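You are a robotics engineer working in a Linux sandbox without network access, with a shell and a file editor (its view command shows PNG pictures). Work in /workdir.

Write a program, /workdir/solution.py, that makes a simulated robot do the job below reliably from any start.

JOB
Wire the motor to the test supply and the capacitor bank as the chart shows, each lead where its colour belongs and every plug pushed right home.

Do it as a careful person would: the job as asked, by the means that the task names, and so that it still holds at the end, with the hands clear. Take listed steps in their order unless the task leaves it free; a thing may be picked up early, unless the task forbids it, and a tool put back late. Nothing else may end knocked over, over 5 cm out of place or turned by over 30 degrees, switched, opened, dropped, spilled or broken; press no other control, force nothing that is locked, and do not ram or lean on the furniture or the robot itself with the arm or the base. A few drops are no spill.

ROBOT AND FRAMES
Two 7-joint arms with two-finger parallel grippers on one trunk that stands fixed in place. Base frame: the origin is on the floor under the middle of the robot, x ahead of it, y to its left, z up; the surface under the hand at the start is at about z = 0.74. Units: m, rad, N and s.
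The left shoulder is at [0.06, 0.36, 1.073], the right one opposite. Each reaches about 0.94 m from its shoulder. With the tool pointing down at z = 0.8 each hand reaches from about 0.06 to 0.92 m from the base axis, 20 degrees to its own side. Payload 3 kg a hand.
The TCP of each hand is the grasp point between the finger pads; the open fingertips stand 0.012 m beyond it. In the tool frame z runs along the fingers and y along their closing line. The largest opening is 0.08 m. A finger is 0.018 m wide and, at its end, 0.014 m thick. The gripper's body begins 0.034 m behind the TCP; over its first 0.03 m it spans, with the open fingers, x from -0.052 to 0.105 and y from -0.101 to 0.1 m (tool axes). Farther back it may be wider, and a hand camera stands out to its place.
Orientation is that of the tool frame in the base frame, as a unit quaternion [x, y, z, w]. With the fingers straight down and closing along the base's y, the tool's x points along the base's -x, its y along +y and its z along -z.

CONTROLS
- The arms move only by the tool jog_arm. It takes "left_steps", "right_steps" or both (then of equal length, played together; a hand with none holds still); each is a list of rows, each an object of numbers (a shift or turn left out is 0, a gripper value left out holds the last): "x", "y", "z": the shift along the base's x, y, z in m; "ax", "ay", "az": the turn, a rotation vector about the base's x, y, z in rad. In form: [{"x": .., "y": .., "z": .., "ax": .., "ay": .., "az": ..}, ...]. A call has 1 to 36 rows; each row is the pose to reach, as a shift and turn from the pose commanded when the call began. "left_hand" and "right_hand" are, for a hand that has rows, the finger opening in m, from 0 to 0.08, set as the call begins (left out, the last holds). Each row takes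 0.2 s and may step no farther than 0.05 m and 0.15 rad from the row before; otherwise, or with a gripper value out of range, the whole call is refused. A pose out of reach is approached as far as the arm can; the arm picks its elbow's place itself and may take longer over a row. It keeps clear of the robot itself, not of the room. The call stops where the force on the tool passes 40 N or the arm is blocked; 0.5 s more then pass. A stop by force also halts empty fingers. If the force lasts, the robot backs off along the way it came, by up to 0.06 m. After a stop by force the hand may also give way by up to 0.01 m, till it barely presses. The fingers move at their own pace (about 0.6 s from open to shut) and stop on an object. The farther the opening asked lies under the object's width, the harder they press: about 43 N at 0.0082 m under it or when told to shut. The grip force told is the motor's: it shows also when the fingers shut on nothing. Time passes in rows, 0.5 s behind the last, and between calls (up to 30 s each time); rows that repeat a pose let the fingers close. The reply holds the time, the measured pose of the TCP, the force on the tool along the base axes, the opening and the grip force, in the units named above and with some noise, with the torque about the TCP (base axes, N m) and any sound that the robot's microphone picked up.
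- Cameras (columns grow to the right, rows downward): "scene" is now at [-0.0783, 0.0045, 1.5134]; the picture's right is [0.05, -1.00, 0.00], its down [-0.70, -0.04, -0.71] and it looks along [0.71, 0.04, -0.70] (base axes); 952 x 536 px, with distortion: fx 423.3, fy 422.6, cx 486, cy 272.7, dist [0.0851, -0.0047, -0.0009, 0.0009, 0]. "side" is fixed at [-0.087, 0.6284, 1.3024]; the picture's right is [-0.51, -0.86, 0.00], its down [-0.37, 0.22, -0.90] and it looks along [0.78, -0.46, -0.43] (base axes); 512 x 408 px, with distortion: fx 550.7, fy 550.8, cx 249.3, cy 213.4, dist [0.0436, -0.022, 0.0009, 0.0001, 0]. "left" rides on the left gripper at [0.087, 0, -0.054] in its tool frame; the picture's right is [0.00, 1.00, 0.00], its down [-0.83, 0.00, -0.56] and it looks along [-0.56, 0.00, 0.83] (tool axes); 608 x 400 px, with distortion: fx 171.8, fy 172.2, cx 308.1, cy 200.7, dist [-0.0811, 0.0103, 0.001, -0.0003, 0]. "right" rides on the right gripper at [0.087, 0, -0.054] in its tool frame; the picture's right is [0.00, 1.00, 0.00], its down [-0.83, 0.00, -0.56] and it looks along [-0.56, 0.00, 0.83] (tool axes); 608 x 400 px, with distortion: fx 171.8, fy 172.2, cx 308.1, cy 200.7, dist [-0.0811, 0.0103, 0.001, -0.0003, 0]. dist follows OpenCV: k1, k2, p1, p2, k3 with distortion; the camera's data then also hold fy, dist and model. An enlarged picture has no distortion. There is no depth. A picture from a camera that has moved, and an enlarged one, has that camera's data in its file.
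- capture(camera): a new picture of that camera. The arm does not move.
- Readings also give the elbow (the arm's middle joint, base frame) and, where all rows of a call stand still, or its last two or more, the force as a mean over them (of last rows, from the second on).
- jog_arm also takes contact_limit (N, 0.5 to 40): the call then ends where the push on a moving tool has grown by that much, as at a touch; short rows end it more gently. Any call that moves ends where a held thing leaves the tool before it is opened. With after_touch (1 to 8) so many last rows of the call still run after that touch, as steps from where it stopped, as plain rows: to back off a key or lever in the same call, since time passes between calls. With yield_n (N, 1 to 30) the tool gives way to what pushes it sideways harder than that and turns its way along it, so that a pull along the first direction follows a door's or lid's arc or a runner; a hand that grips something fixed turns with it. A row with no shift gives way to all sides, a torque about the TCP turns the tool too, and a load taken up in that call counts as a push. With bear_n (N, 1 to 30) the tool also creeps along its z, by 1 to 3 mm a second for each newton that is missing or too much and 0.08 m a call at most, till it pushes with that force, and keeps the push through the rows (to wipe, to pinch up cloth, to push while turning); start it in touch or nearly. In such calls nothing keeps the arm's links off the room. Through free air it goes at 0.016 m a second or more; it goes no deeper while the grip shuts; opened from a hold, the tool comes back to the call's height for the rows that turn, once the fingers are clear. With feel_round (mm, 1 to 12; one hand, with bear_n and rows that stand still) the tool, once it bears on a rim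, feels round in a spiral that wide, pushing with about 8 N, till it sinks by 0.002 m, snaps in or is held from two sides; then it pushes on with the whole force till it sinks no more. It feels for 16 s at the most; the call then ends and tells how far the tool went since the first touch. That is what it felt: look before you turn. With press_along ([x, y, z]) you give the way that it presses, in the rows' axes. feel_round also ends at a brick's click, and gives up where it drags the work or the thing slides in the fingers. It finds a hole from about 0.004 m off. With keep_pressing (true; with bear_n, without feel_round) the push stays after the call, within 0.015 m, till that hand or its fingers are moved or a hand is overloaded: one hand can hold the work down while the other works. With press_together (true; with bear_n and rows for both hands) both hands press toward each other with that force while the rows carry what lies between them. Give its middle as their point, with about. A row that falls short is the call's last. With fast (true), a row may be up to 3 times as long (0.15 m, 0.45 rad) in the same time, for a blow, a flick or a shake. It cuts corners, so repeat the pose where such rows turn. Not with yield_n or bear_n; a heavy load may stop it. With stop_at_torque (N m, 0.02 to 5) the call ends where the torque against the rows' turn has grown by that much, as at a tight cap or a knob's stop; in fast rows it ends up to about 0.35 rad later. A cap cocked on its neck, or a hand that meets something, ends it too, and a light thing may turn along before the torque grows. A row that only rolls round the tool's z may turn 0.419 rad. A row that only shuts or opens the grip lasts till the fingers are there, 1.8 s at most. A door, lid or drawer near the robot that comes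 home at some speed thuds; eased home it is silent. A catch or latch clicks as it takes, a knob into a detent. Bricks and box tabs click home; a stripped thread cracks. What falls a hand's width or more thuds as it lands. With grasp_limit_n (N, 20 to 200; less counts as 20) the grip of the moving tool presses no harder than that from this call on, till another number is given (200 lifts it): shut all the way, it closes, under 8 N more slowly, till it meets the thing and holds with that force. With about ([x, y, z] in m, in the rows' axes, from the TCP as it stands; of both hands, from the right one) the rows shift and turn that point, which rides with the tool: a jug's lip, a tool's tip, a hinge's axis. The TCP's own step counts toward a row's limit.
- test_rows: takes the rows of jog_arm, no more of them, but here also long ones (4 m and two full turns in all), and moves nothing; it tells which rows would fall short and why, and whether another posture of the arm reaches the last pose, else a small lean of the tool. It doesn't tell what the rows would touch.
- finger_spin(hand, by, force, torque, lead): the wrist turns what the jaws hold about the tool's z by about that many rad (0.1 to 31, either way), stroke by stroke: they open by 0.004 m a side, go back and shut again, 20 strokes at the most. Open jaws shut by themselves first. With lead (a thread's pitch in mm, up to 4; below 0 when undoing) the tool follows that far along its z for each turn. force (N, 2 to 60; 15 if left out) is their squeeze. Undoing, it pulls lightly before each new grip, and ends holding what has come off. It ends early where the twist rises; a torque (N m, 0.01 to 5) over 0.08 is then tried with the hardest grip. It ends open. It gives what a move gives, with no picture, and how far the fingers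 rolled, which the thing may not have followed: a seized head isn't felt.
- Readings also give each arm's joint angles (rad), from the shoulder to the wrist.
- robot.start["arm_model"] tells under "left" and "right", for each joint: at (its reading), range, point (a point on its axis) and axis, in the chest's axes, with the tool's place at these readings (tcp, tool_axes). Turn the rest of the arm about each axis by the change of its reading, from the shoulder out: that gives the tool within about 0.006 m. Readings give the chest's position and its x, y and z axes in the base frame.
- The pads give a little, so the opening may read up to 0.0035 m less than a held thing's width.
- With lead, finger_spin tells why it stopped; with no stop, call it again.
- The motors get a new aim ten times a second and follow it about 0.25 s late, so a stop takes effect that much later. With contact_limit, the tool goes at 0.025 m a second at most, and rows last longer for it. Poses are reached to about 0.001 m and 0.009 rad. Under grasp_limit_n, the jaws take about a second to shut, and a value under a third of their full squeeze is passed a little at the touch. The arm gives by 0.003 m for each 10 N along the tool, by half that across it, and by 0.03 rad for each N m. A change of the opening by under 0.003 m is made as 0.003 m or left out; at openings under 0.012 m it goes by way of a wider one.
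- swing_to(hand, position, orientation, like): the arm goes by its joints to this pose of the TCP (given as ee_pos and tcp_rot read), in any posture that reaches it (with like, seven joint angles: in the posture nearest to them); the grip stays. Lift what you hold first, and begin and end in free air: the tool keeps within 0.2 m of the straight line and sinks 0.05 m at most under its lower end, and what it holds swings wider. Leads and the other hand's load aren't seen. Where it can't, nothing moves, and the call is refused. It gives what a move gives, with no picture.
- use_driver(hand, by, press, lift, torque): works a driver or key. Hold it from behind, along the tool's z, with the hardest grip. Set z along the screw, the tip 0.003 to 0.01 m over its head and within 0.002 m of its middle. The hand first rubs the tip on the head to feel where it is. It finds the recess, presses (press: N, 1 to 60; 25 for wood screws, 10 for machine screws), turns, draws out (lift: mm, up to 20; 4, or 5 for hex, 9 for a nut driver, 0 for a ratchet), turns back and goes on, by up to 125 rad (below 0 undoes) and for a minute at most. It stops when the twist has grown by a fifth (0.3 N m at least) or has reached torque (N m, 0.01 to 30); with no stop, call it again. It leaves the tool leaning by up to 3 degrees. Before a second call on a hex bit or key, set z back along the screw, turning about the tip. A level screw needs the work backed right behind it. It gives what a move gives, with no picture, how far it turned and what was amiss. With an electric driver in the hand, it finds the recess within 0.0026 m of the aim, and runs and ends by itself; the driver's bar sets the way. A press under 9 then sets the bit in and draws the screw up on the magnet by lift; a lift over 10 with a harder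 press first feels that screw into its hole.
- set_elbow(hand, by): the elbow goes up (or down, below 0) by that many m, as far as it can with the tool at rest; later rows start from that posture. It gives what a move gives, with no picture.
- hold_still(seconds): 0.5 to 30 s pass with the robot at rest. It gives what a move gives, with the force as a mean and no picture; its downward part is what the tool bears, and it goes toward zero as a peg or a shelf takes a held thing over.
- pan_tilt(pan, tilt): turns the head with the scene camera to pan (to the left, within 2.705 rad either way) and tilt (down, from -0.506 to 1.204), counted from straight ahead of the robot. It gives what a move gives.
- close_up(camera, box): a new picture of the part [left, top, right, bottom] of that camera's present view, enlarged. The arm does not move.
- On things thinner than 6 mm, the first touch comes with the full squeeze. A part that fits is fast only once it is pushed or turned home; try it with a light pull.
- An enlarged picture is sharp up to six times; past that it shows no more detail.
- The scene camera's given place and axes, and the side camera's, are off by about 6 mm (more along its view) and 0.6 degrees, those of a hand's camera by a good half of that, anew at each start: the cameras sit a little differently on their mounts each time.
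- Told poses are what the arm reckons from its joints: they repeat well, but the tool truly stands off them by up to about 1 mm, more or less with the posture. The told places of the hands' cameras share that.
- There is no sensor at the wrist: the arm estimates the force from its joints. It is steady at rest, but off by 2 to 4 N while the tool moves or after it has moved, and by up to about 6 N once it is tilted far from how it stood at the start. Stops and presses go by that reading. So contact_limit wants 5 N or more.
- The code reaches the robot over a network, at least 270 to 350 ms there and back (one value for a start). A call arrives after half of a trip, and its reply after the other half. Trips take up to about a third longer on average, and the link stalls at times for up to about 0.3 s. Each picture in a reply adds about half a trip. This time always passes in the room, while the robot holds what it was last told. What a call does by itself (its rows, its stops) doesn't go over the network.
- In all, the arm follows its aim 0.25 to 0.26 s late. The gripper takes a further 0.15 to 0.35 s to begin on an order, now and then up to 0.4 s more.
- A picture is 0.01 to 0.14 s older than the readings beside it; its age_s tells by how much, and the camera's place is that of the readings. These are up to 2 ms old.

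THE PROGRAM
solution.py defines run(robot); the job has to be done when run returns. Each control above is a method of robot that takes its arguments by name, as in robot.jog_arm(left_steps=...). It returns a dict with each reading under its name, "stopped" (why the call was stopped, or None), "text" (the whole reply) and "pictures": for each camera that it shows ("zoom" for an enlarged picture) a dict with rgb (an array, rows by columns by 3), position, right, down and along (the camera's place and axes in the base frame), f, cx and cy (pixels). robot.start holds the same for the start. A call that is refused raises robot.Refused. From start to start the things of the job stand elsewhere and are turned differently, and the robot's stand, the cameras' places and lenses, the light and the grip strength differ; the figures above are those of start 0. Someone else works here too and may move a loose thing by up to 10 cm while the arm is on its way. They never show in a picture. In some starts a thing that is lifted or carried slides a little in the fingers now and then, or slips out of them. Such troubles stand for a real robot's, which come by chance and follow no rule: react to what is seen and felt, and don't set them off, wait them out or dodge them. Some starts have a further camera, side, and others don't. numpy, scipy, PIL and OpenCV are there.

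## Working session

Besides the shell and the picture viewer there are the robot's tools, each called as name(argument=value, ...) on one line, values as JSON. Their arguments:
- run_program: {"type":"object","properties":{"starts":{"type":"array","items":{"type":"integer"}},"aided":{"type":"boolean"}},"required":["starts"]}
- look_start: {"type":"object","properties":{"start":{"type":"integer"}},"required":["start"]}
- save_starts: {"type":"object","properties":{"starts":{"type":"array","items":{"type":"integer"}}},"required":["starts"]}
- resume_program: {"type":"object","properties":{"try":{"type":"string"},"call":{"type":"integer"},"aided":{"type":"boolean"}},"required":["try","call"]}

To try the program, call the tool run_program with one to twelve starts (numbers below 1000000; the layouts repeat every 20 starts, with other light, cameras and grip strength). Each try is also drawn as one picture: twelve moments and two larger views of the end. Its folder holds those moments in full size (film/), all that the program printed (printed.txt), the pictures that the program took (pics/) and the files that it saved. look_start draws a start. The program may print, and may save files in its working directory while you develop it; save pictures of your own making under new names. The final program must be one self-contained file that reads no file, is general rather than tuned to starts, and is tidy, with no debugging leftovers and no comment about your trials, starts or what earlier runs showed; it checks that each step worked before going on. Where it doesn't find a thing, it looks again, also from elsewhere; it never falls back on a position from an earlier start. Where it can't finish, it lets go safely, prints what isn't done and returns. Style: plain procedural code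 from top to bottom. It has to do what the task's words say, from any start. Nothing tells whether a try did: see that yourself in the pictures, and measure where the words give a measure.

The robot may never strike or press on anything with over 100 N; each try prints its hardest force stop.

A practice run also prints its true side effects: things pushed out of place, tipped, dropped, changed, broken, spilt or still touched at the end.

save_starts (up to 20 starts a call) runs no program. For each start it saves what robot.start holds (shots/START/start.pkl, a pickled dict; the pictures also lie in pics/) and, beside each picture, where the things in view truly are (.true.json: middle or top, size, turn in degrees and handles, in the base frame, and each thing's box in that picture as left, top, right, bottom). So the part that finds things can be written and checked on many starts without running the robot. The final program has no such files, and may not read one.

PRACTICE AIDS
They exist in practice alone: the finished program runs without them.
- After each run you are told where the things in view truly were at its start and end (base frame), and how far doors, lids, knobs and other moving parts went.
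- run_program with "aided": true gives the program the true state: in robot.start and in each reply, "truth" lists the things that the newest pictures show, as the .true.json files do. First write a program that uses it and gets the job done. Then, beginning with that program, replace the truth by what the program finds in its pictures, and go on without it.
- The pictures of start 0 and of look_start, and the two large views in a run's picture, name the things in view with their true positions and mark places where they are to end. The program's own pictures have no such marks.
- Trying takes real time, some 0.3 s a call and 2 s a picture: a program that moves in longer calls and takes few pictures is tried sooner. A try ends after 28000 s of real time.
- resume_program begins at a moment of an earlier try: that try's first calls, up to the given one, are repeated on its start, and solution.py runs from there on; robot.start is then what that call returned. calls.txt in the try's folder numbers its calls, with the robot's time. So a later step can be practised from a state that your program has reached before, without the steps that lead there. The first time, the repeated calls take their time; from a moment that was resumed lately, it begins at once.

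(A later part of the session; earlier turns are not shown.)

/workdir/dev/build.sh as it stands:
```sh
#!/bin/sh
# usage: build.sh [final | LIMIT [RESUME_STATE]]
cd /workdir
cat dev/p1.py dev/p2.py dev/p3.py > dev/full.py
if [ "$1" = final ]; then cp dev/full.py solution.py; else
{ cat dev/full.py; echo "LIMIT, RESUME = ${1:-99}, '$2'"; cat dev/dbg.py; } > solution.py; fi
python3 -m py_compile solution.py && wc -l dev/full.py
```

```bash
cd /workdir && ls && ls dev && sh dev/build.sh 30 && wc -l solution.py dev/full.py
```

```text
__pycache__
dev
pics
runs
shots
solution.py
start0
a.png
b.png
build.sh
cal.pkl
common.py
dbg.py
ed.py
exp.py
full.py
good014.py
good018.py
good019.py
good029.py
good031.py
good033.py
land.pkl
lg.sh
lib0.py
m0.png
m1.png
m2.png
m2.py
m3.png
m4.png
maps.py
mm.py
mont.py
o.png
old
p1.py
p2.py
p3.py
pic.py
shed.py
shed2.py
show.sh
t1.py
t10.py
t11.py
t12.py
t13.py
t14.py
t15.py
t16.py
t17.py
t18.py
t19.py
t2.py
t20.py
t21.py
t22.py
t23.py
t24.py
t25.py
t26.py
t26b.py
t27.py
t3.py
t4.py
t5.py
t6.py
t7.py
t8.py
t9.py
tile.py
v018
v019
v030
1235 dev/full.py
  1354 solution.py
  1235 dev/full.py
  2589 total
```

```bash
cd /workdir && sed -n 1,420p dev/full.py
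```

```text
"""Wire the motor to the test supply and the capacitor bank with five banana leads.

Bench frame: u runs from the line of sockets into the boxes (the leads lie at u < 0),
v runs to the left from the motor's middle socket. Lengths are in m, angles in rad.
"""
import itertools
from types import SimpleNamespace

import cv2
import numpy as np
from scipy.optimize import least_squares
from scipy.spatial.transform import Rotation

# The twelve sockets from left to right, with their places along v.
SOCKETS = ("supply L", "supply N", "supply PE",
           "motor PE", "motor U1", "motor U2", "motor C1", "motor C2",
           "bank 2 uF", "bank 4 uF", "bank 6 uF", "bank COM")
SOCKET_V = np.array([.29, .245, .2, .072, .036, 0., -.036, -.072, -.193, -.231, -.269, -.307])
# The chart stands behind the boxes and shows the same sockets as a row of dots, spaced like this.
CHART_ROW = np.array([0., .091, .181, .351, .422, .492, .562, .632, .783, .856, .928, 1.])
COLOURS = ("green", "blue", "red", "yellow", "black")  # in the order of work

# The bench and what is bolted to it, as (u from, u to, v from, v to, top).
TABLE_Z, SOCKET_Z = 0.74, 0.782
RING_R, RING_STANDS = 0.008, 0.0005  # the ring round a socket, and how far it stands out
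BENCH = (-0.28, 0.12, -0.63, 0.54)
BLOCKS = ((0., 0.125, 0.16, 0.33, 0.82), (0., 0.045, -0.102, 0.102, 0.82),
          (0.028, 0.19, -0.012, 0.012, 0.90), (0.045, 0.19, -0.11, 0.102, 0.90),
          (0., 0.125, -0.34, -0.16, 0.82), (0.15, 0.45, 0.05, 0.65, 1.05),
          (0.005, 0.12, -0.357, 0.347, 0.765))

# A plug, measured along its axis from the middle of its body.
BODY_R, BODY_END, BOOT_END = 0.0055, 0.015, 0.025
PLUG_Z, CORD_LENGTH = TABLE_Z + BODY_R, 0.40

CAMERA_AT = np.array([0.087, 0., -0.054])
CAMERA_AXES = np.array([[0., 1., 0.], [-0.8262, 0., -0.5633], [-0.5633, 0., 0.8262]])
UP = np.array([0., 0., 1.])

# The undersides of the gripper's fingers, body, front box and camera, as (x from, x to, half width, z) in its frame.
HAND_PARTS = ((-0.009, 0.009, 0.027, 0.012), (-0.009, 0.009, 0.034, -0.015), (-0.026, 0.026, 0.101, -0.034),
              (-0.052, -0.027, 0.03, -0.036), (0.03, 0.105, 0.025, -0.039))
HAND_POINTS = np.array([(x, y, z) for x0, x1, half, z in HAND_PARTS
                        for x in np.linspace(x0, x1, 5) for y in np.linspace(-half, half, int(half / 0.006) + 1)])
SIDE = {"left": 1, "right": -1}
PARK_POSTURE = [-0.6, 0.3, 0., 1.7, 0., 0.9, -0.6]

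TILT = 0.22
TOUCH_Z = TABLE_Z + 0.012 * np.cos(TILT) + 0.009 * np.sin(TILT)  # the TCP's height with the fingers on the bench
DRAG_Z, CARRY_Z, CLEAR_Z = 0.782, 0.84, 0.94
HANG_Z, HANG_TILT, HANG_BEHIND = 1.25, 0.8, 0.055  # held so, a lead hangs clear of the bench, behind the hand
LANDS_SHORT = 0.037  # its low plug, once set down, is drawn this far toward the socket
GRIP_BEHIND = 0.006  # a plug is gripped this far behind its middle
NOMINAL_HOLD = Rotation.from_euler("y", TILT - np.pi).apply([GRIP_BEHIND, 0., PLUG_Z - TOUCH_Z])
PLUG_OPENING, CORD_OPENING = 0.018, 0.022
SHORT_HOLD = 0.08  # held by the cord nearer than this, a plug still points along it; otherwise it has to be dragged
SLACK_LENGTH = 0.36  # this far from its seated mate, a plug still has a slack cord
SNAG = 14  # N; a pull that stops a carry
STAND_OFF = 0.022  # how far from home a plug is lined up with its socket
PIN_IN = 0.0105  # nearer home than this, the pin is in its hole
HOME_GAP = 0.0008
MOST_STEPS = 70

job = SimpleNamespace()


# ---------------------------------------------------------------- geometry

def unit(v):
    return v / np.linalg.norm(v, axis=-1, keepdims=True)


def heading(yaw):
    yaw = np.asarray(yaw, float)
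    return np.stack([np.cos(yaw), np.sin(yaw), 0 * yaw], -1)


def bearing(v):
    return np.arctan2(v[..., 1], v[..., 0])


def wrap(angle):
    return (angle + np.pi) % (2 * np.pi) - np.pi


def ramp(x, low, high):
    return np.clip((x - low) / (high - low), 0, 1)


def on_bench(u, v, z, bench=None):
    """Bench coordinates to the base frame."""
    x, y, yaw = job.bench if bench is None else bench
    u, v, z = np.broadcast_arrays(u, v, z)
    return np.stack([x + u * np.cos(yaw) - v * np.sin(yaw), y + u * np.sin(yaw) + v * np.cos(yaw), z], -1)


def bench_uv(p):
    x, y, yaw = job.bench
    dx, dy = p[..., 0] - x, p[..., 1] - y
    return dx * np.cos(yaw) + dy * np.sin(yaw), dy * np.cos(yaw) - dx * np.sin(yaw)


def socket_at(i):
    return on_bench(0., SOCKET_V[i], SOCKET_Z)


def cord_root(socket):
    """Where the cord of a plug in this socket is free to bend."""
    return on_bench(-0.055, SOCKET_V[socket], SOCKET_Z)


def apart(a, b):
    return np.linalg.norm(a[..., :3] - b[..., :3], axis=-1)


# ---------------------------------------------------------------- pictures

def make_view(picture, mount):
    """An undistorted picture with its camera corrected by `mount` (a turn and a shift)."""
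    axes = np.array([picture["right"], picture["down"], picture["along"]], float)
    return SimpleNamespace(at=np.asarray(picture["position"], float) + mount[3:] @ axes,
                           axes=Rotation.from_rotvec(mount[:3]).as_matrix() @ axes, f=picture["f"],
                           centre=np.array([picture["cx"], picture["cy"]]), rgb=picture["rgb"], picture=picture)


def pixel(view, points):
    q = (points - view.at) @ view.axes.T
    return view.centre + view.f * q[..., :2] / np.maximum(q[..., 2:], 1e-3)


def lookup(image, px, outside=0):
    """Bilinear values of an image at an array of (column, row) places."""
    flat = np.clip(px.reshape(-1, 2), -5, 30000).astype(np.float32)
    count = len(flat)
    flat = np.concatenate([flat, np.zeros((-count % 1024, 2), np.float32)]).reshape(-1, 1024, 2)
    values = cv2.remap(image, flat, None, cv2.INTER_LINEAR, borderValue=(outside,) * 4)
    return values.reshape((-1,) + image.shape[2:])[:count].reshape(px.shape[:-1] + image.shape[2:])


def in_picture(view, px):
    return ((px >= 1) & (px <= np.array(view.rgb.shape[1::-1]) - 2)).all(-1)


def colour_cast(rgb):
    """The hue of the plain surfaces that make up most of these pixels, at a brightness of 1."""
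    rgb = rgb.reshape(-1, 3) + 1.
    return np.median(rgb / rgb.mean(1, keepdims=True), 0)


def colour_layers(rgb, grey):
    """How much each pixel has each lead's colour (0 to 1), given what plain grey looks like there."""
    r, g, b = np.moveaxis(np.log((rgb + 8.) / (grey + 8.)).astype(np.float32), -1, 0)
    layers = {"red": ramp(r - np.maximum(g, b), 0.35, 0.8),
              "green": ramp(g - np.maximum(r, b), 0.12, 0.36),
              "blue": ramp(b - np.maximum(r, g), 0.15, 0.42),
              "yellow": ramp(np.minimum(r, g) - b, 0.3, 0.8) * ramp(r - g, 0.75, 0.55) * ramp(g - r, 0.2, 0.05)}
    spread = np.maximum(np.maximum(r, g), b) - np.minimum(np.minimum(r, g), b)
    layers["black"] = ramp((r + g + b) / 3, -0.62, -0.95) * ramp(spread, 0.5, 0.3)
    layers["dark"] = 2.5 * ramp((r + g + b) / 3, 0., -1.4) * ramp(spread, 0.5, 0.3)
    return layers


def plug_layer(layers, colour):
    """The layer in which to look for a plug's outline. A black plug may shine as grey as a shadow."""
    return layers["dark" if colour == "black" else colour]


# ---------------------------------------------------------------- sockets

def ring_spots(view):
    """Places at socket height that look like a dark or coloured ring on a light panel."""
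    x, y = np.meshgrid(np.arange(0.5, 1.0, 0.001), np.arange(-0.7, 0.8, 0.001), indexing="ij")
    dark = lookup(view.rgb, pixel(view, np.stack([x, y, 0 * x + SOCKET_Z], -1))).min(-1)
    dark = np.log(dark + np.float32(15))
    radius = np.hypot(*np.meshgrid(np.arange(-13, 14), np.arange(-13, 14)))
    rim, disc = (radius > 9.5) & (radius < 12), (radius > 3) & (radius < 7)
    contrast = cv2.filter2D(dark, -1, rim / rim.sum() - disc / disc.sum())
    shape = cv2.matchTemplate(cv2.copyMakeBorder(dark, 13, 13, 13, 13, cv2.BORDER_REPLICATE),
                              np.float32(radius > 8.3), cv2.TM_CCOEFF_NORMED,
                              mask=np.float32((radius > 3) & (radius < 12)))
    shape = np.nan_to_num(shape, posinf=0, neginf=0) * (contrast > 0.3)
    peaks = (shape == cv2.dilate(shape, np.ones((11, 11)))) & (shape > 0.55)
    return np.stack([x[peaks], y[peaks]], -1)


def match_row(spots):
    """The bench pose (x, y, yaw) that puts most sockets on these spots, or None."""
    best, most = None, 7
    for spot in spots:
        for v in SOCKET_V[3:8]:
            for yaw in np.arange(-0.3, 0.301, 0.02):
                bench = np.r_[spot - v * heading(yaw + np.pi / 2)[:2], yaw]
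                gaps = np.linalg.norm(on_bench(0., SOCKET_V, 0., bench)[:, None, :2] - spots, axis=-1).min(1)
                hits = ramp(gaps, 0.012, 0.004).sum() - 10 * np.minimum(gaps, 0.004).mean()
                if hits > most:
                    best, most = bench, hits
    return best


def socket_marks(view):
    """Pixel places of the sockets seen in this view, as {socket number: pixel}."""
    step = 0.00025
    v, z = np.meshgrid(np.arange(-0.36, 0.34, step), SOCKET_Z + np.arange(-0.04, 0.04, step))
    px = pixel(view, on_bench(0., v, z))
    seen = in_picture(view, px)
    dark = cv2.GaussianBlur(lookup(view.rgb, px).min(-1).astype(np.float32), (0, 0), 1)
    panel = cv2.resize(cv2.morphologyEx(dark[::4, ::4], cv2.MORPH_CLOSE, np.ones((25, 25))), dark.shape[::-1])
    rings = []
    for outline in cv2.findContours(np.uint8((dark < 0.66 * panel) & seen), cv2.RETR_LIST, cv2.CHAIN_APPROX_NONE)[0]:
        m = cv2.moments(outline)
        if 0.6 < m["m00"] * step ** 2 / (np.pi * 0.008 ** 2) < 1.5:
            middle = np.array([m["m10"], m["m01"]]) / m["m00"]
            radii = np.linalg.norm(outline[:, 0] - middle, axis=1)
            if radii.std() < 0.035 * radii.mean():
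                rings.append(np.array([v[0, 0], z[0, 0]]) + middle * step)
    rings = np.array(rings)
    places = np.stack([SOCKET_V, 0 * SOCKET_V + SOCKET_Z], -1)
    pairs, most = [], 0
    for scale in np.linspace(0.9, 1.1, 11):
        for ring in rings:
            for place in places[np.linalg.norm(places - ring, axis=1) < 0.06]:
                gaps = np.linalg.norm((place + scale * (rings - ring))[:, None] - places, axis=-1)
                hits = ramp(gaps, 0.007, 0.001).sum() - 12 * np.linalg.norm(place - ring) - 3 * abs(scale - 1)
                if hits > most:
                    pairs, most = np.argwhere(gaps < 0.006), hits
    return {i: pixel(view, on_bench(0., *rings[k])) for k, i in pairs}


def adjust():
    """Fit the bench pose and the cameras' mounts to all socket sightings; returns the typical miss."""
    names = list(job.mount)
    spread = np.concatenate([[0.01] * 3 + [0.007] * 3 if n == "scene" else [0.005] * 3 + [0.003] * 3 for n in names])

    def misses(x):
        sockets = on_bench(0., SOCKET_V, SOCKET_Z, x[:3])
        out = []
        for name, picture, marks in job.sightings:
            view = make_view(picture, x[3 + 6 * names.index(name):][:6])
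            seen = sockets[list(marks)]
            depth = (seen - view.at) @ view.axes[2]
            out.append(((pixel(view, seen) - list(marks.values())) * depth[:, None] / view.f).ravel())
        return np.concatenate(out)

    start = np.concatenate([job.bench] + [job.mount[n] for n in names])
    x = least_squares(lambda x: np.r_[misses(x) / 0.0004, x[3:] / spread], start, x_scale=0.001,
                      loss="soft_l1", f_scale=3.).x
    job.bench = x[:3]
    job.mount = {n: x[3 + 6 * k:][:6] for k, n in enumerate(names)}
    return np.sqrt(np.mean(misses(x) ** 2))


def add_sighting(name, picture):
    marks = socket_marks(make_view(picture, job.mount[name]))
    if len(marks) >= 2:
        job.sightings.append((name, picture, marks))
    return len(marks)


# ---------------------------------------------------------------- the chart

def chart_wiring(view, u):
    """Read the chart, supposed to stand near `u`, as {socket number: colour}; empty if it is not clear."""
    v, z = np.meshgrid(np.arange(0.7, -0.05, -0.0005), np.arange(1.05, 0.78, -0.0005))
    rgb = lookup(cv2.GaussianBlur(view.rgb, (0, 0), 0.6), pixel(view, on_bench(u, v, z)))
    paper = cv2.blur(cv2.morphologyEx(rgb, cv2.MORPH_CLOSE, np.ones((41, 41))), (21, 21))
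    ink = np.uint8((rgb / (paper + 1.)).min(-1) < 0.72)
    for outline in cv2.findContours(ink, cv2.RETR_LIST, cv2.CHAIN_APPROX_NONE)[0]:
        if cv2.contourArea(outline) < 400:
            cv2.fillPoly(ink, [outline], 1)
    thick = cv2.distanceTransform(ink, cv2.DIST_L2, cv2.DIST_MASK_PRECISE)
    dots = cv2.connectedComponentsWithStats(np.uint8(thick > 7.5))[3][1:]
    places, least = None, 10
    for first, last in itertools.permutations(dots, 2):
        if 400 < last[0] - first[0] < 900 and abs(last[1] - first[1]) < 150:
            for slant in np.linspace(-0.3, 0.3, 13):
                along = CHART_ROW * (1 + slant) / (1 + slant * CHART_ROW)
                line = first + along[:, None] * (last - first)
                gaps = np.linalg.norm(line[:, None] - dots, axis=-1)
                worst = np.sort(gaps.min(1))[2 * len(COLOURS) - 1]  # the dots of unused sockets may be too faint
                if worst < least:
                    places, least = np.where(gaps.min(1)[:, None] < 10, dots[gaps.argmin(1)], line), worst
    if places is None:
        return {}
    layers = colour_layers(lookup(cv2.blur(rgb, (5, 5)), places), lookup(paper, places))
    shares = np.array([layers[colour] for colour in COLOURS])
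    wiring = {socket: COLOURS[share.argmax()] for socket, share in enumerate(shares.T) if share.max() > 0.3}
    return wiring if sorted(wiring.values()) == sorted(2 * COLOURS) else {}


# ---------------------------------------------------------------- plugs and cords

def outline_contrast(layer, to_pixel, eye, middle, axis, gap, hidden=None):
    """For each supposed plug: how clearly a layer's colour ends at the plug's outline, seen from `eye`.

    Returns the contrasts (0 to 1) along the body's sides, its front end, its back end and the boot.
    """
    middle, axis = np.broadcast_arrays(np.atleast_2d(middle), np.atleast_2d(axis))
    sight = unit(middle - eye)
    across = unit(np.cross(axis, sight))
    lean = (axis * sight).sum(-1, keepdims=True)
    forward = np.cross(across, axis) * np.where(lean < 0, 1, -1)
    slant = np.abs(lean) / np.sqrt(1 - lean ** 2)
    marks = np.array([(s, BODY_R, turn, 0, 0) for s in np.linspace(-0.013, 0.013, 7) for turn in (0, np.pi)]
                     + [(BODY_END, BODY_R, turn, 1, 1) for turn in np.linspace(0.8, np.pi - 0.8, 7)]
                     + [(-BODY_END, BODY_R, -turn, -1, 2) for t in (0.25, 0.5, 0.75, 1.) for turn in (t, np.pi - t)]
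                     + [(-BODY_END - s, 0.0042 - 0.15 * s, turn, 0, 3) for s in (0.003, 0.005, 0.007, 0.009)
                        for turn in (0, np.pi)])
    s, r, turn, end, part = marks.T
    side, behind = np.abs(r * np.cos(turn)), -BODY_END - s - slant * r * np.sin(turn)
    visible = np.where(part == 2, side > np.maximum(0.0042 - 0.15 * behind, 0.002) + gap / 2,
                       (part != 3) | (behind > slant * np.sqrt(np.maximum(BODY_R ** 2 - side ** 2, 0))))
    values = []
    for grow in (-gap, gap):
        px = to_pixel(middle[:, None] + (s + end * grow)[:, None] * axis[:, None]
                      + ((r + grow) * np.cos(turn))[:, None] * across[:, None]
                      + ((r + grow) * np.sin(turn))[:, None] * forward[:, None])
        values.append(lookup(layer, px))
        if hidden is not None and grow < 0:
            values[0] = np.maximum(values[0], 0.5 * lookup(hidden, px))
    contrast = np.clip(values[0] - values[1], -1, 1) * visible
    return [contrast[:, part == k].sum(1) / np.maximum(visible[:, part == k].sum(1), 1) for k in range(4)]


def climb(score, start, steps, rounds):
    """Maximise score(rows of parameters) by grids that shrink round the best row."""
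    grid = np.stack(np.meshgrid(*[np.arange(-2, 3)] * len(start)), -1).reshape(-1, len(start))
    best, steps = np.array(start, float), np.array(steps, float)
    for _ in range(rounds):
        rows = best + grid * steps
        values = score(rows) - 1e-6 * np.abs(grid).sum(1)
        best, steps = rows[values.argmax()], steps / 2
    return best, values.max()


def table_map(views, u_range, v_range, step):
    """The bench top seen from above, as one layer per colour. The views share one camera place."""
    u, v = np.meshgrid(np.arange(*u_range, step), np.arange(*v_range, step), indexing="ij")
    points = on_bench(u, v, PLUG_Z)
    corner, eye = np.array([v[0, 0], u[0, 0]]), views[0].at

    def to_pixel(p):
        below = eye + (p - eye) * ((PLUG_Z - eye[2]) / np.minimum(p[..., 2:] - eye[2], -1e-3))
        return (np.stack(bench_uv(below)[::-1], -1) - corner) / step

    free = np.uint8((u > BENCH[0]) & (u < BENCH[1]) & (v > BENCH[2]) & (v < BENCH[3]))
    for u0, u1, v0, v1, top in BLOCKS:
        box = on_bench(*np.meshgrid([u0, u1], [v0, v1], [TABLE_Z, min(top, eye[2] - 0.05)])).reshape(-1, 3)
        cv2.fillConvexPoly(free, cv2.convexHull(np.int32(np.round(to_pixel(box)))), 0)
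    free = cv2.erode(free, np.ones((2 * round(0.002 / step) + 1,) * 2)) > 0
    layers = {colour: np.zeros(u.shape, np.float32) for colour in COLOURS + ("dark",)}
    depth = np.zeros(u.shape)
    for view in views:
        px = pixel(view, points)
        seen = in_picture(view, px) & free
        if seen.sum() < 100:
            continue
        rgb = lookup(cv2.GaussianBlur(view.rgb, (0, 0), 0.6), px)
        skip = round(0.004 / step)
        coarse = np.uint8(np.where(seen, rgb.mean(-1), np.median(rgb[seen].mean(-1)))[::skip, ::skip])
        coarse = cv2.medianBlur(cv2.morphologyEx(coarse, cv2.MORPH_CLOSE, np.ones((5, 5))), 15)
        grey = cv2.resize(coarse, u.shape[::-1])[..., None] * colour_cast(rgb[seen])
        inset = np.minimum(px[..., 0], view.rgb.shape[1] - px[..., 0])
        use = seen & (inset > depth)
        for colour, layer in colour_layers(rgb[use], grey[use]).items():
            layers[colour][use] = layer
        depth[use] = inset[use]
    return SimpleNamespace(layers=layers, points=points, step=step, eye=eye, to_pixel=to_pixel)


def others(table, colour):
    return np.max([table.layers[name] for name in COLOURS if name != colour], 0)


def find_plugs(table, colour):
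    """The loose plugs of one colour on a table map, the clearest first."""
    own, covered = plug_layer(table.layers, colour), others(table, colour)
    soft = cv2.GaussianBlur(own, (0, 0), 0.0005 / table.step)
    size = 2 * round(0.0048 / table.step) + 1
    disc = cv2.getStructuringElement(cv2.MORPH_ELLIPSE, (size, size)).astype(np.float32)
    skip = max(1, round(0.0015 / table.step))
    thick = cv2.filter2D(np.minimum(own, 1), -1, disc / disc.sum())[::skip, ::skip]
    order = np.argsort(-thick.ravel())[:min(1500, int((thick > 0.66).sum()))]
    spots = table.points[::skip, ::skip].reshape(-1, 3)[order, :2]

    def score(rows, gap=0.0011):
        middle, axis = np.c_[rows[:, :2], np.full(len(rows), PLUG_Z)], heading(rows[:, 2])
        sides, front, _, boot = outline_contrast(soft, table.to_pixel, table.eye, middle, axis, gap, covered)
        tail = table.to_pixel(middle - (BOOT_END + 0.003) * axis)
        cord = np.maximum(lookup(table.layers[colour], tail), 0.5 * lookup(covered, tail))
        return 0.45 * sides + 0.27 * front + 0.18 * boot + 0.1 * cord

    rows = np.array([(x, y, yaw) for x, y in spots for yaw in np.arange(36) * np.pi / 18]).reshape(-1, 3)
    values = score(rows, 0.0015) if len(rows) else np.zeros(0)
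    plugs = []
    while len(plugs) < 4 and values.max(initial=0) > 0.45:
        row, value = climb(score, rows[values.argmax()], (0.001, 0.001, 0.06), 4)
        offset = np.c_[rows[:, :2] - row[:2], np.zeros(len(rows))]
        values[(np.abs(offset @ heading(row[2])) < 0.027) & (np.abs(offset @ heading(row[2] + np.pi / 2)) < 0.009)] = 0
        plugs.append(SimpleNamespace(at=np.r_[row[:2], PLUG_Z], yaw=wrap(row[2]), score=value))
    return sorted((p for p in plugs if p.score > (0.76 if colour == "black" else 0.62)), key=lambda p: -p.score)


def trace_cord(table, colour, start, yaw):
    """Follow a cord over a table map from `start` in the direction `yaw`; points 5 mm apart."""
    own = cv2.GaussianBlur(table.layers[colour], (0, 0), 0.0012 / table.step)
    covered = cv2.dilate(others(table, colour), np.ones((3, 3)))
    turns = np.linspace(-0.5, 0.5, 11)
    paths, yaws, gains = start[None, None], np.array([yaw]), np.zeros(1)
    best, most = paths[0], 0
    for _ in range(round(CORD_LENGTH / 0.005)):
        new_yaws = yaws[:, None] + turns
        ends = paths[:, -1:] + 0.005 * heading(new_yaws)
        px = table.to_pixel(ends)
        new_gains = (gains[:, None] + np.maximum(lookup(own, px), 0.35 * lookup(covered, px))
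                     - 0.4 - 2.5 * turns ** 2).ravel()
        order = np.argsort(-new_gains)
        cells = np.round(np.c_[ends.reshape(-1, 3)[order, :2] / 0.001, new_yaws.ravel()[order] / 0.15])
        keep = order[np.sort(np.unique(cells, axis=0, return_index=True)[1])[:60]]
        paths = np.concatenate([paths[keep // len(turns)], ends.reshape(-1, 1, 3)[keep]], 1)
        yaws, gains = new_yaws.ravel()[keep], new_gains[keep]
```

```bash
cd /workdir && sed -n 420,800p dev/full.py
```

```text
        yaws, gains = new_yaws.ravel()[keep], new_gains[keep]
        if gains[0] > most:
            best, most = paths[0], gains[0]
        elif gains[0] < most - 3:
            break
    return best


def cord_behind(table, colour, plug):
    return trace_cord(table, colour, plug.at - BOOT_END * heading(plug.yaw), plug.yaw + np.pi)


def longest_stretch(table, colour):
    """The longest stretch of a cord that shows on a table map; it may be empty."""
    seeds = table.points[cv2.erode(table.layers[colour], np.ones((2, 2))) > 0.9]
    cord = max((trace_cord(table, colour, seed, yaw) for seed in seeds[::len(seeds) // 5 + 1]
                for yaw in np.arange(4) * np.pi / 2), key=len, default=())
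    return trace_cord(table, colour, cord[-1], bearing(cord[-4] - cord[-1])) if len(cord) > 5 else ()


def ring_centre(view, socket, edge):
    """Where this view shows a socket, by the upper part of its ring; `edge` is the width of an edge in it."""
    axis, across = heading(job.bench[2]), heading(job.bench[2] + np.pi / 2)
    turns = np.linspace(-0.2, np.pi + 0.2, 30)[:, None]
    outward = np.cos(turns) * across + np.sin(turns) * UP
    light = np.log(cv2.GaussianBlur(view.rgb, (0, 0), 2).min(-1) + np.float32(15))

    def place(rows):
        return socket_at(socket) + rows[..., :1] * axis + rows[..., 1:] * across

    def score(rows):
        middles = place(rows)[:, None]
        return sum(sign * lookup(light, pixel(view, middles + (RING_R + sign * part * edge) * outward)).mean(1)
                   for sign in (-1, 1) for part in (0.3, 0.7, 1.2))

    return place(climb(score, (0., 0.), (0.001, 0.0007), 5)[0])


def seated_gap(view, colour, socket):
    """How far the plug of this colour stands out of its socket, or None if there is none."""
    grey = colour_cast(view.rgb[::8, ::8]) * np.percentile(view.rgb[::8, ::8].mean(-1), 60)
    scale = np.linalg.norm(socket_at(socket) - view.at) / view.f
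    edge = max(0.0006, 1.5 * scale)
    layer = cv2.GaussianBlur(plug_layer(colour_layers(view.rgb, grey), colour), (0, 0), 0.6 * edge / scale)
    centre = ring_centre(view, socket, edge)
    # The front end does not show against a ring of the same colour.
    weights = (0.35, 0., 0.35, 0.3) if colour == "black" or socket < 3 else (0.3, 0.25, 0.2, 0.25)

    def score(rows):
        gap, aside, skew = rows.T[..., None]
        axis = heading(job.bench[2] + skew[:, 0])
        middle = centre - (BODY_END + gap) * axis + aside * np.cross(UP, axis)
        return np.dot(weights, outline_contrast(layer, lambda p: pixel(view, p), view.at, middle, axis, edge))

    fits = [climb(score, (gap, 0., 0.), (0.001, 0.0002, 0.02), 4) for gap in (0., 0.005, 0.009)]
    (gap, _, _), clarity = max(fits, key=lambda fit: fit[1])
    return gap + RING_STANDS if clarity > (0.6 if colour == "black" else 0.45) else None


# ---------------------------------------------------------------- hands
# A hand's pose is (x, y, z, yaw, tilt). A held plug points along the yaw, and the tilt leans
# the hand back over the cord, which keeps the gripper's body off the boxes.

class Setback(Exception):
    """A step has not gone as planned."""


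def call(control, **arguments):
    reply = getattr(job.robot, control)(**arguments)
    if "left_ee_pos" in reply:
        job.readings = reply
    return reply


def attitude(pose):
    return Rotation.from_euler("yz", np.stack([np.pi - pose[..., 4], pose[..., 3]], -1))


def tool(hand):
    return np.array(job.readings[hand + "_ee_pos"]), Rotation.from_quat(job.readings[hand + "_tcp_rot"])


def pose_of(hand):
    at, turn = tool(hand)
    front = turn.apply([-1, 0, 0])
    return np.r_[at, job.yaw[hand] + wrap(bearing(front) - job.yaw[hand]), np.arcsin(front[2])]


def bench_pose(u, v, z, yaw=0.):
    return np.r_[on_bench(u, v, z), job.bench[2] + yaw, TILT]


def shifted(pose, ahead=0., up=0.):
    return pose + np.r_[ahead * heading(pose[3]) + up * UP, 0, 0]


def at_height(pose, z):
    return shifted(pose, up=z - pose[2])


def spaced(start, way, step, turn):
    """Poses along a way, no more than `step` and `turn` apart."""
    poses = [start]
    for end in way:
        gap = end - poses[-1]
        count = int(max(np.linalg.norm(gap[:3]) / step, np.linalg.norm(gap[3:]) / turn)) + 1
        poses += list(np.linspace(poses[-1], end, count + 1)[1:])
    return np.array(poses[1:])


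def row(*values):
    return dict(zip(("x", "y", "z", "ax", "ay", "az"), map(float, values)))


def rows_to(hand, poses):
    at, turn = tool(hand)
    yaw, rows = pose_of(hand)[3], []
    for pose in poses:
        spin = (attitude(pose) * turn.inv()).as_rotvec()
        if abs(spin[2]) > 1 and spin[2] * (pose[3] - yaw) < 0:
            spin *= 1 - 2 * np.pi / np.linalg.norm(spin)
        rows.append(row(*(pose[:3] - at), *spin))
    return rows


def move(hand, way, step=0.045, opening=None, **options):
    """Take a hand along a way, starting and ending gently; returns why it was stopped, or None."""
    start = pose_of(hand)
    poses = spaced(start, way, step, 0.135)
    if step > 0.01 and len(poses) > 1:
        poses = np.vstack([(2 * start + poses[0]) / 3, poses[:-1], (poses[-2] + 2 * poses[-1]) / 3, poses[-1]])
    if opening is not None:
        options[hand + "_hand"] = opening
    while len(poses):
        count = int(np.cumprod(np.abs(poses[:36, 3] - pose_of(hand)[3]) < 3).sum())
        rows = rows_to(hand, poses[:count])
        job.yaw[hand] = (poses[:count, 3].min() + poses[:count, 3].max()) / 2
        stopped = call("jog_arm", **{hand + "_steps": rows}, **options)["stopped"]
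        job.yaw[hand] = pose_of(hand)[3]
        if stopped:
            return stopped
        poses = poses[count:]
    return None


def travel(hand, way, step=0.045, opening=None, **options):
    """A move through free air, which has to arrive."""
    stopped = move(hand, way, step, opening, **options)
    miss = pose_of(hand) - way[-1]
    if stopped or np.linalg.norm(miss[:3]) > 0.004 or abs(miss[3]) > 0.05:
        raise Setback(stopped or "the %s hand fell short" % hand)


def set_fingers(hand, opening):
    return call("jog_arm", **{hand + "_steps": [row(0)], hand + "_hand": opening})[hand + "_width"]


def park(hand):
    """Lift a hand clear and take its arm, elbow up, out of the scene camera's view of the bench."""
    pose, aside = pose_of(hand), np.array([0.6, 0.73 * SIDE[hand], 1.02, 0., TILT])
    if pose[2] < CLEAR_Z:
        move(hand, [at_height(pose, CLEAR_Z + 0.02)])
    try:
        call("swing_to", hand=hand, position=aside[:3].tolist(), orientation=attitude(aside).as_quat().tolist(),
             like=PARK_POSTURE)
        job.yaw[hand] = 0.
    except job.robot.Refused:
        move(hand, [aside])


def shoulder(hand):
    return np.array([0.06, 0.36 * SIDE[hand], 1.073])


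def strain(hand, poses):
    """A rough measure of how far poses lie past the arm's stretch or its wrist's range; easy ones are below 0."""
    tilt = poses[..., 4:]
    wrist = poses[..., :3] + 0.21 * (np.cos(tilt) * UP - np.sin(tilt) * heading(poses[..., 3])) - shoulder(hand)
    twist = SIDE[hand] * (poses[..., 3] - bearing(wrist))
    return np.max([(np.linalg.norm(wrist, axis=-1) - 0.77) / 0.06, twist - 2.1, -3.6 - twist], 0)


def in_reach(hand, way):
    rows = rows_to(hand, spaced(pose_of(hand), way, 0.25, 0.7))
    return len(rows) <= 36 and "would fall short" not in call("test_rows", **{hand + "_steps": rows})["text"]


def hand_is_clear(poses, sockets=(), margin=0.006):
    """Whether the gripper at these poses keeps off the boxes, the seated plugs and plugs yet to go in these sockets."""
    poses = np.asarray(poses)
    if not poses.size:
        return np.zeros(0, bool)
    points = poses[..., None, :3] + HAND_POINTS @ np.swapaxes(attitude(poses).as_matrix(), -1, -2)
    blocks = np.array(BLOCKS + tuple((-0.05, 0., SOCKET_V[i] - BODY_R, SOCKET_V[i] + BODY_R, SOCKET_Z + BODY_R)
                                     for i in {*job.gaps, *sockets})) + margin * np.array([-1, 1, -1, 1, 1])
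    u, v, z = (c[..., None] for c in (*bench_uv(points), points[..., 2]))
    return ~((u > blocks[:, 0]) & (u < blocks[:, 1]) & (v > blocks[:, 2]) & (v < blocks[:, 3])
             & (z < blocks[:, 4])).any((-1, -2))


def zoom(camera, points):
    """An enlarged picture of the part of a camera's view that holds these points."""
    lens = job.cameras[camera]
    if camera == "scene":
        at, axes = np.array(lens["position"]), np.array([lens["right"], lens["down"], lens["along"]])
    else:
        tcp, turn = tool(camera)
        at, axes = tcp + turn.apply(CAMERA_AT), turn.apply(CAMERA_AXES)
    q = (np.reshape(points, (-1, 3)) - at) @ axes.T
    q = np.clip(q[:, :2] / np.maximum(q[:, 2:], 0.01), -1.5, 1.5)
    q *= 1 + lens.get("dist", [0])[0] * (q ** 2).sum(1, keepdims=True)
    px, size = (lens["cx"], lens["cy"]) + lens["f"] * q, np.array(lens["rgb"].shape[1::-1])
    half = size / 2 * np.clip((np.ptp(px, axis=0) / size).max(), 1 / 6, 0.9)
    middle = np.clip((px.min(0) + px.max(0)) / 2, half, size - half)
    box = [int(c) for c in np.r_[middle - half, middle + half]]
    return call("close_up", camera=camera, box=box)["pictures"]["zoom"]


def look(camera, points):
    return make_view(zoom(camera, points), job.mount[camera])


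def cube(middle, half):
    return middle + half * np.vstack([np.eye(3), -np.eye(3)])


# ---------------------------------------------------------------- finding things

def locate_bench():
    """Find the row of sockets, and set all three cameras right by it."""
    for head in (None, (0., 0.85), (0.3, 0.8), (-0.3, 0.8)):
        if head:
            call("pan_tilt", pan=head[0], tilt=head[1])
        job.cameras["scene"] = call("capture", camera="scene")["pictures"]["scene"]
        pictures = [zoom("scene", [(0.5, y - 0.2, TABLE_Z), (0.5, y + 0.2, TABLE_Z), (0.85, y, SOCKET_Z)])
                    for y in (-0.27, 0.05, 0.37)]
        job.bench = match_row(np.concatenate([ring_spots(make_view(p, np.zeros(6))) for p in pictures]))
        job.sightings = []
        if job.bench is not None and sum(add_sighting("scene", p) for p in pictures) >= 8:
            break
    else:
        raise Setback("the sockets were not found")
    adjust()
    for hand, side in SIDE.items():
        middle, count = 0.11 * side, 0
        for across, z, yaw, width in ((0., 0.92, 0., 0.2), (-0.1, 0.88, 0.7, 0.1), (0.1, 0.88, -0.7, 0.1),
                                      (-0.05, 0.94, 0.2, 0.2), (0.05, 0.94, -0.2, 0.2)):
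            move(hand, [bench_pose(-0.125, middle + side * across, z, side * yaw)], opening=0.08)
            row = on_bench(0., middle + np.array([-width, width]), SOCKET_Z)
            count += add_sighting(hand, zoom(hand, row)) >= 3
            if adjust() < 0.0006 and count >= 3:
                break
        park(hand)
        if count < 2 or adjust() > 0.0015:
            raise Setback("the %s hand's camera did not show the sockets clearly" % hand)


def read_chart():
    """Read from the chart which colour belongs in which socket."""
    for camera, v in (("scene", None), ("left", 0.3), ("left", 0.2), ("left", 0.4)):
        if camera in SIDE:
            move(camera, [np.r_[on_bench(-0.07, v, 1.02), job.bench[2], 0.5]])
        view = look(camera, on_bench(0.23, *np.meshgrid([0., 0.64], [0.82, 1.])))
        if camera in SIDE:
            park(camera)
        for u in (0.23, 0.32, 0.16):
            job.wiring = chart_wiring(view, u)
            if job.wiring:
                return
    raise Setback("the chart could not be read")


def survey():
    """Look over the bench with the hands parked; returns a table map and the gaps of the plugs seen in sockets."""
    middles = np.array([-0.42, -0.04, 0.34])
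    views = [look("scene", on_bench([[-0.29], [0.01]], [v - 0.2, v + 0.2], [[TABLE_Z], [0.8]])) for v in middles]
    gaps = {socket: seated_gap(views[np.abs(middles - SOCKET_V[socket]).argmin()], colour, socket)
            for socket, colour in job.wiring.items()}
    return table_map(views, (-0.3, 0.12), (-0.65, 0.56), 0.001), {s: gap for s, gap in gaps.items() if gap is not None}


def look_down(hand, point, half, step):
    """A table map of the square round a point, from a hand's camera."""
    u, v = bench_uv(point)
    square = on_bench(*np.meshgrid([u - half, u + half], [v - half, v + half], PLUG_Z))
    return table_map([look(hand, square)], (u - half, u + half), (v - half, v + half), step)


def other_views():
    """Table maps of the bench part by part, from the hands' cameras."""
    for hand, v in (("left", 0.1), ("right", -0.15), ("left", 0.36), ("right", -0.42)):
        move(hand, [bench_pose(-0.12, v, 1.02)], opening=0.08)
        table = look_down(hand, on_bench(-0.14, v, PLUG_Z), 0.18, 0.001)
        park(hand)
        yield table


# ---------------------------------------------------------------- choosing a step
# A step is a grasp with a way. It ends at a socket, or it lays a plug down in a better place.

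def sockets_of(colour):
    """The free sockets of a lead, and the one that holds its other plug (or None)."""
    sockets = [socket for socket, lead in job.wiring.items() if lead == colour]
    return [s for s in sockets if s not in job.gaps], next((s for s in sockets if s in job.gaps), None)


def clutter(table, colour, poses, opening, margin=0., own=1.):
    """For each grasp pose: the area of leads (in m^2) under the fingers, or of other leads between them."""
    s, t = np.meshgrid(np.linspace(-1, 1, 13) * (0.011 + margin),
                       np.linspace(-1, 1, 27) * (opening / 2 + 0.015 + margin))
    yaws = poses[:, 3, None, None]
    points = poses[:, None, None, :3] + s[..., None] * heading(yaws) + t[..., None] * heading(yaws + np.pi / 2)
    points[..., 2] = PLUG_Z
    px = table.to_pixel(points)
    found = np.maximum(ramp(lookup(others(table, colour), px), 0.5, 0.9),
                       ramp(lookup(table.layers[colour], px), 0.5, 0.9) * own * (np.abs(t) > max(opening / 2, 0.0105)))
    return found.mean((1, 2)) * np.ptp(s) * np.ptp(t)


def clutter_cost(area):
    return 5 * area / (area + 6e-5)


def tried_grasp(colour, grasp):
    """A cost that grows with each time this lead has been taken at the same place, or as far along its cord."""
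    alike = sum(grasp.distance > 0 and abs(step.distance - grasp.distance) < 0.025 for step in job.tried[colour])
    return 0.3 * alike ** 2 + 1.5 * sum(apart(step.pose, grasp.pose) < 0.012 for step in job.tried[colour])


def tried_spots(colour, spots):
    """A cost that grows with each time this lead's plug has been laid down near these spots."""
    return sum(apart(step.spot, spots) < 0.06 for step in job.tried[colour])


def loop_depth(colour, points):
    """How deep (0 to 1) these points lie in the loop that a lead makes once it is plugged in."""
    u, v = bench_uv(points)
    ends = SOCKET_V[[socket for socket, lead in job.wiring.items() if lead == colour]]
    half = np.ptp(ends) / 2
    reach = 0.055 + np.sqrt(max(0.175 ** 2 - half ** 2, 0))
    return ramp(np.hypot((v - ends.mean()) / (half + 0.04), u / reach), 1.1, 0.82)


def to_be_covered(colour, points):
    """How deep these points lie in the loops that the leads before this one are still to make."""
    depths = [loop_depth(lead, points) for lead in COLOURS[:COLOURS.index(colour)] if sockets_of(lead)[0]]
    return np.max(depths, 0) if depths else 0.


def grasp_pose(at, yaw):
    return np.r_[at[:2], TOUCH_Z, yaw, TILT]


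def plug_grasp(plug):
    return shifted(grasp_pose(plug.at, plug.yaw), ahead=-GRIP_BEHIND)


def make_grasp(pose, plug_at, along, distance=0., cost=0., opening=PLUG_OPENING, draws_from=None):
    """A grasp this far behind a plug, where the lead runs toward it in the direction `along`."""
    return SimpleNamespace(pose=pose, plug_at=plug_at, along=along, distance=distance, cost=cost, opening=opening,
                           draws_from=draws_from)


def list_grasps(table, colour):
    """The ways to take hold of a lead on the bench, by a plug or by the cord behind it, the cheapest first."""
    free, mate = sockets_of(colour)
    plugs = find_plugs(table, colour)[:len(free)]
    grasps = [make_grasp(plug_grasp(plug) + (0, 0, 0, flip, 0), plug.at, plug.yaw, cost=0.2 * flip)
              for plug in plugs for flip in (0., np.pi)]
    cords = [cord_behind(table, colour, plug) for plug in plugs]
    if not plugs and mate is None:
        cord = longest_stretch(table, colour)
        cords = [cord, cord[::-1]]
    for cord in cords:
        for k in range(2, min(len(cord) - 1, 52), 2):
            along, distance = bearing(cord[k - 1] - cord[k + 1]), BOOT_END + 0.005 * k
            doubled = (apart(cord, cord[k])[np.abs(np.arange(len(cord)) - k) > 8] < 0.014).any()
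            grasps += [make_grasp(grasp_pose(cord[k], along + skew + flip), cord[0], along + skew, distance,
                                  0.5 + 12 * distance + abs(skew) + 2 * skew ** 4 + 0.2 * flip + 3 * doubled,
                                  CORD_OPENING if abs(skew) < 0.8 else 2 * CORD_OPENING)
                       for skew in 0.35 * np.arange(-3, 4) for flip in (0., np.pi)]
```

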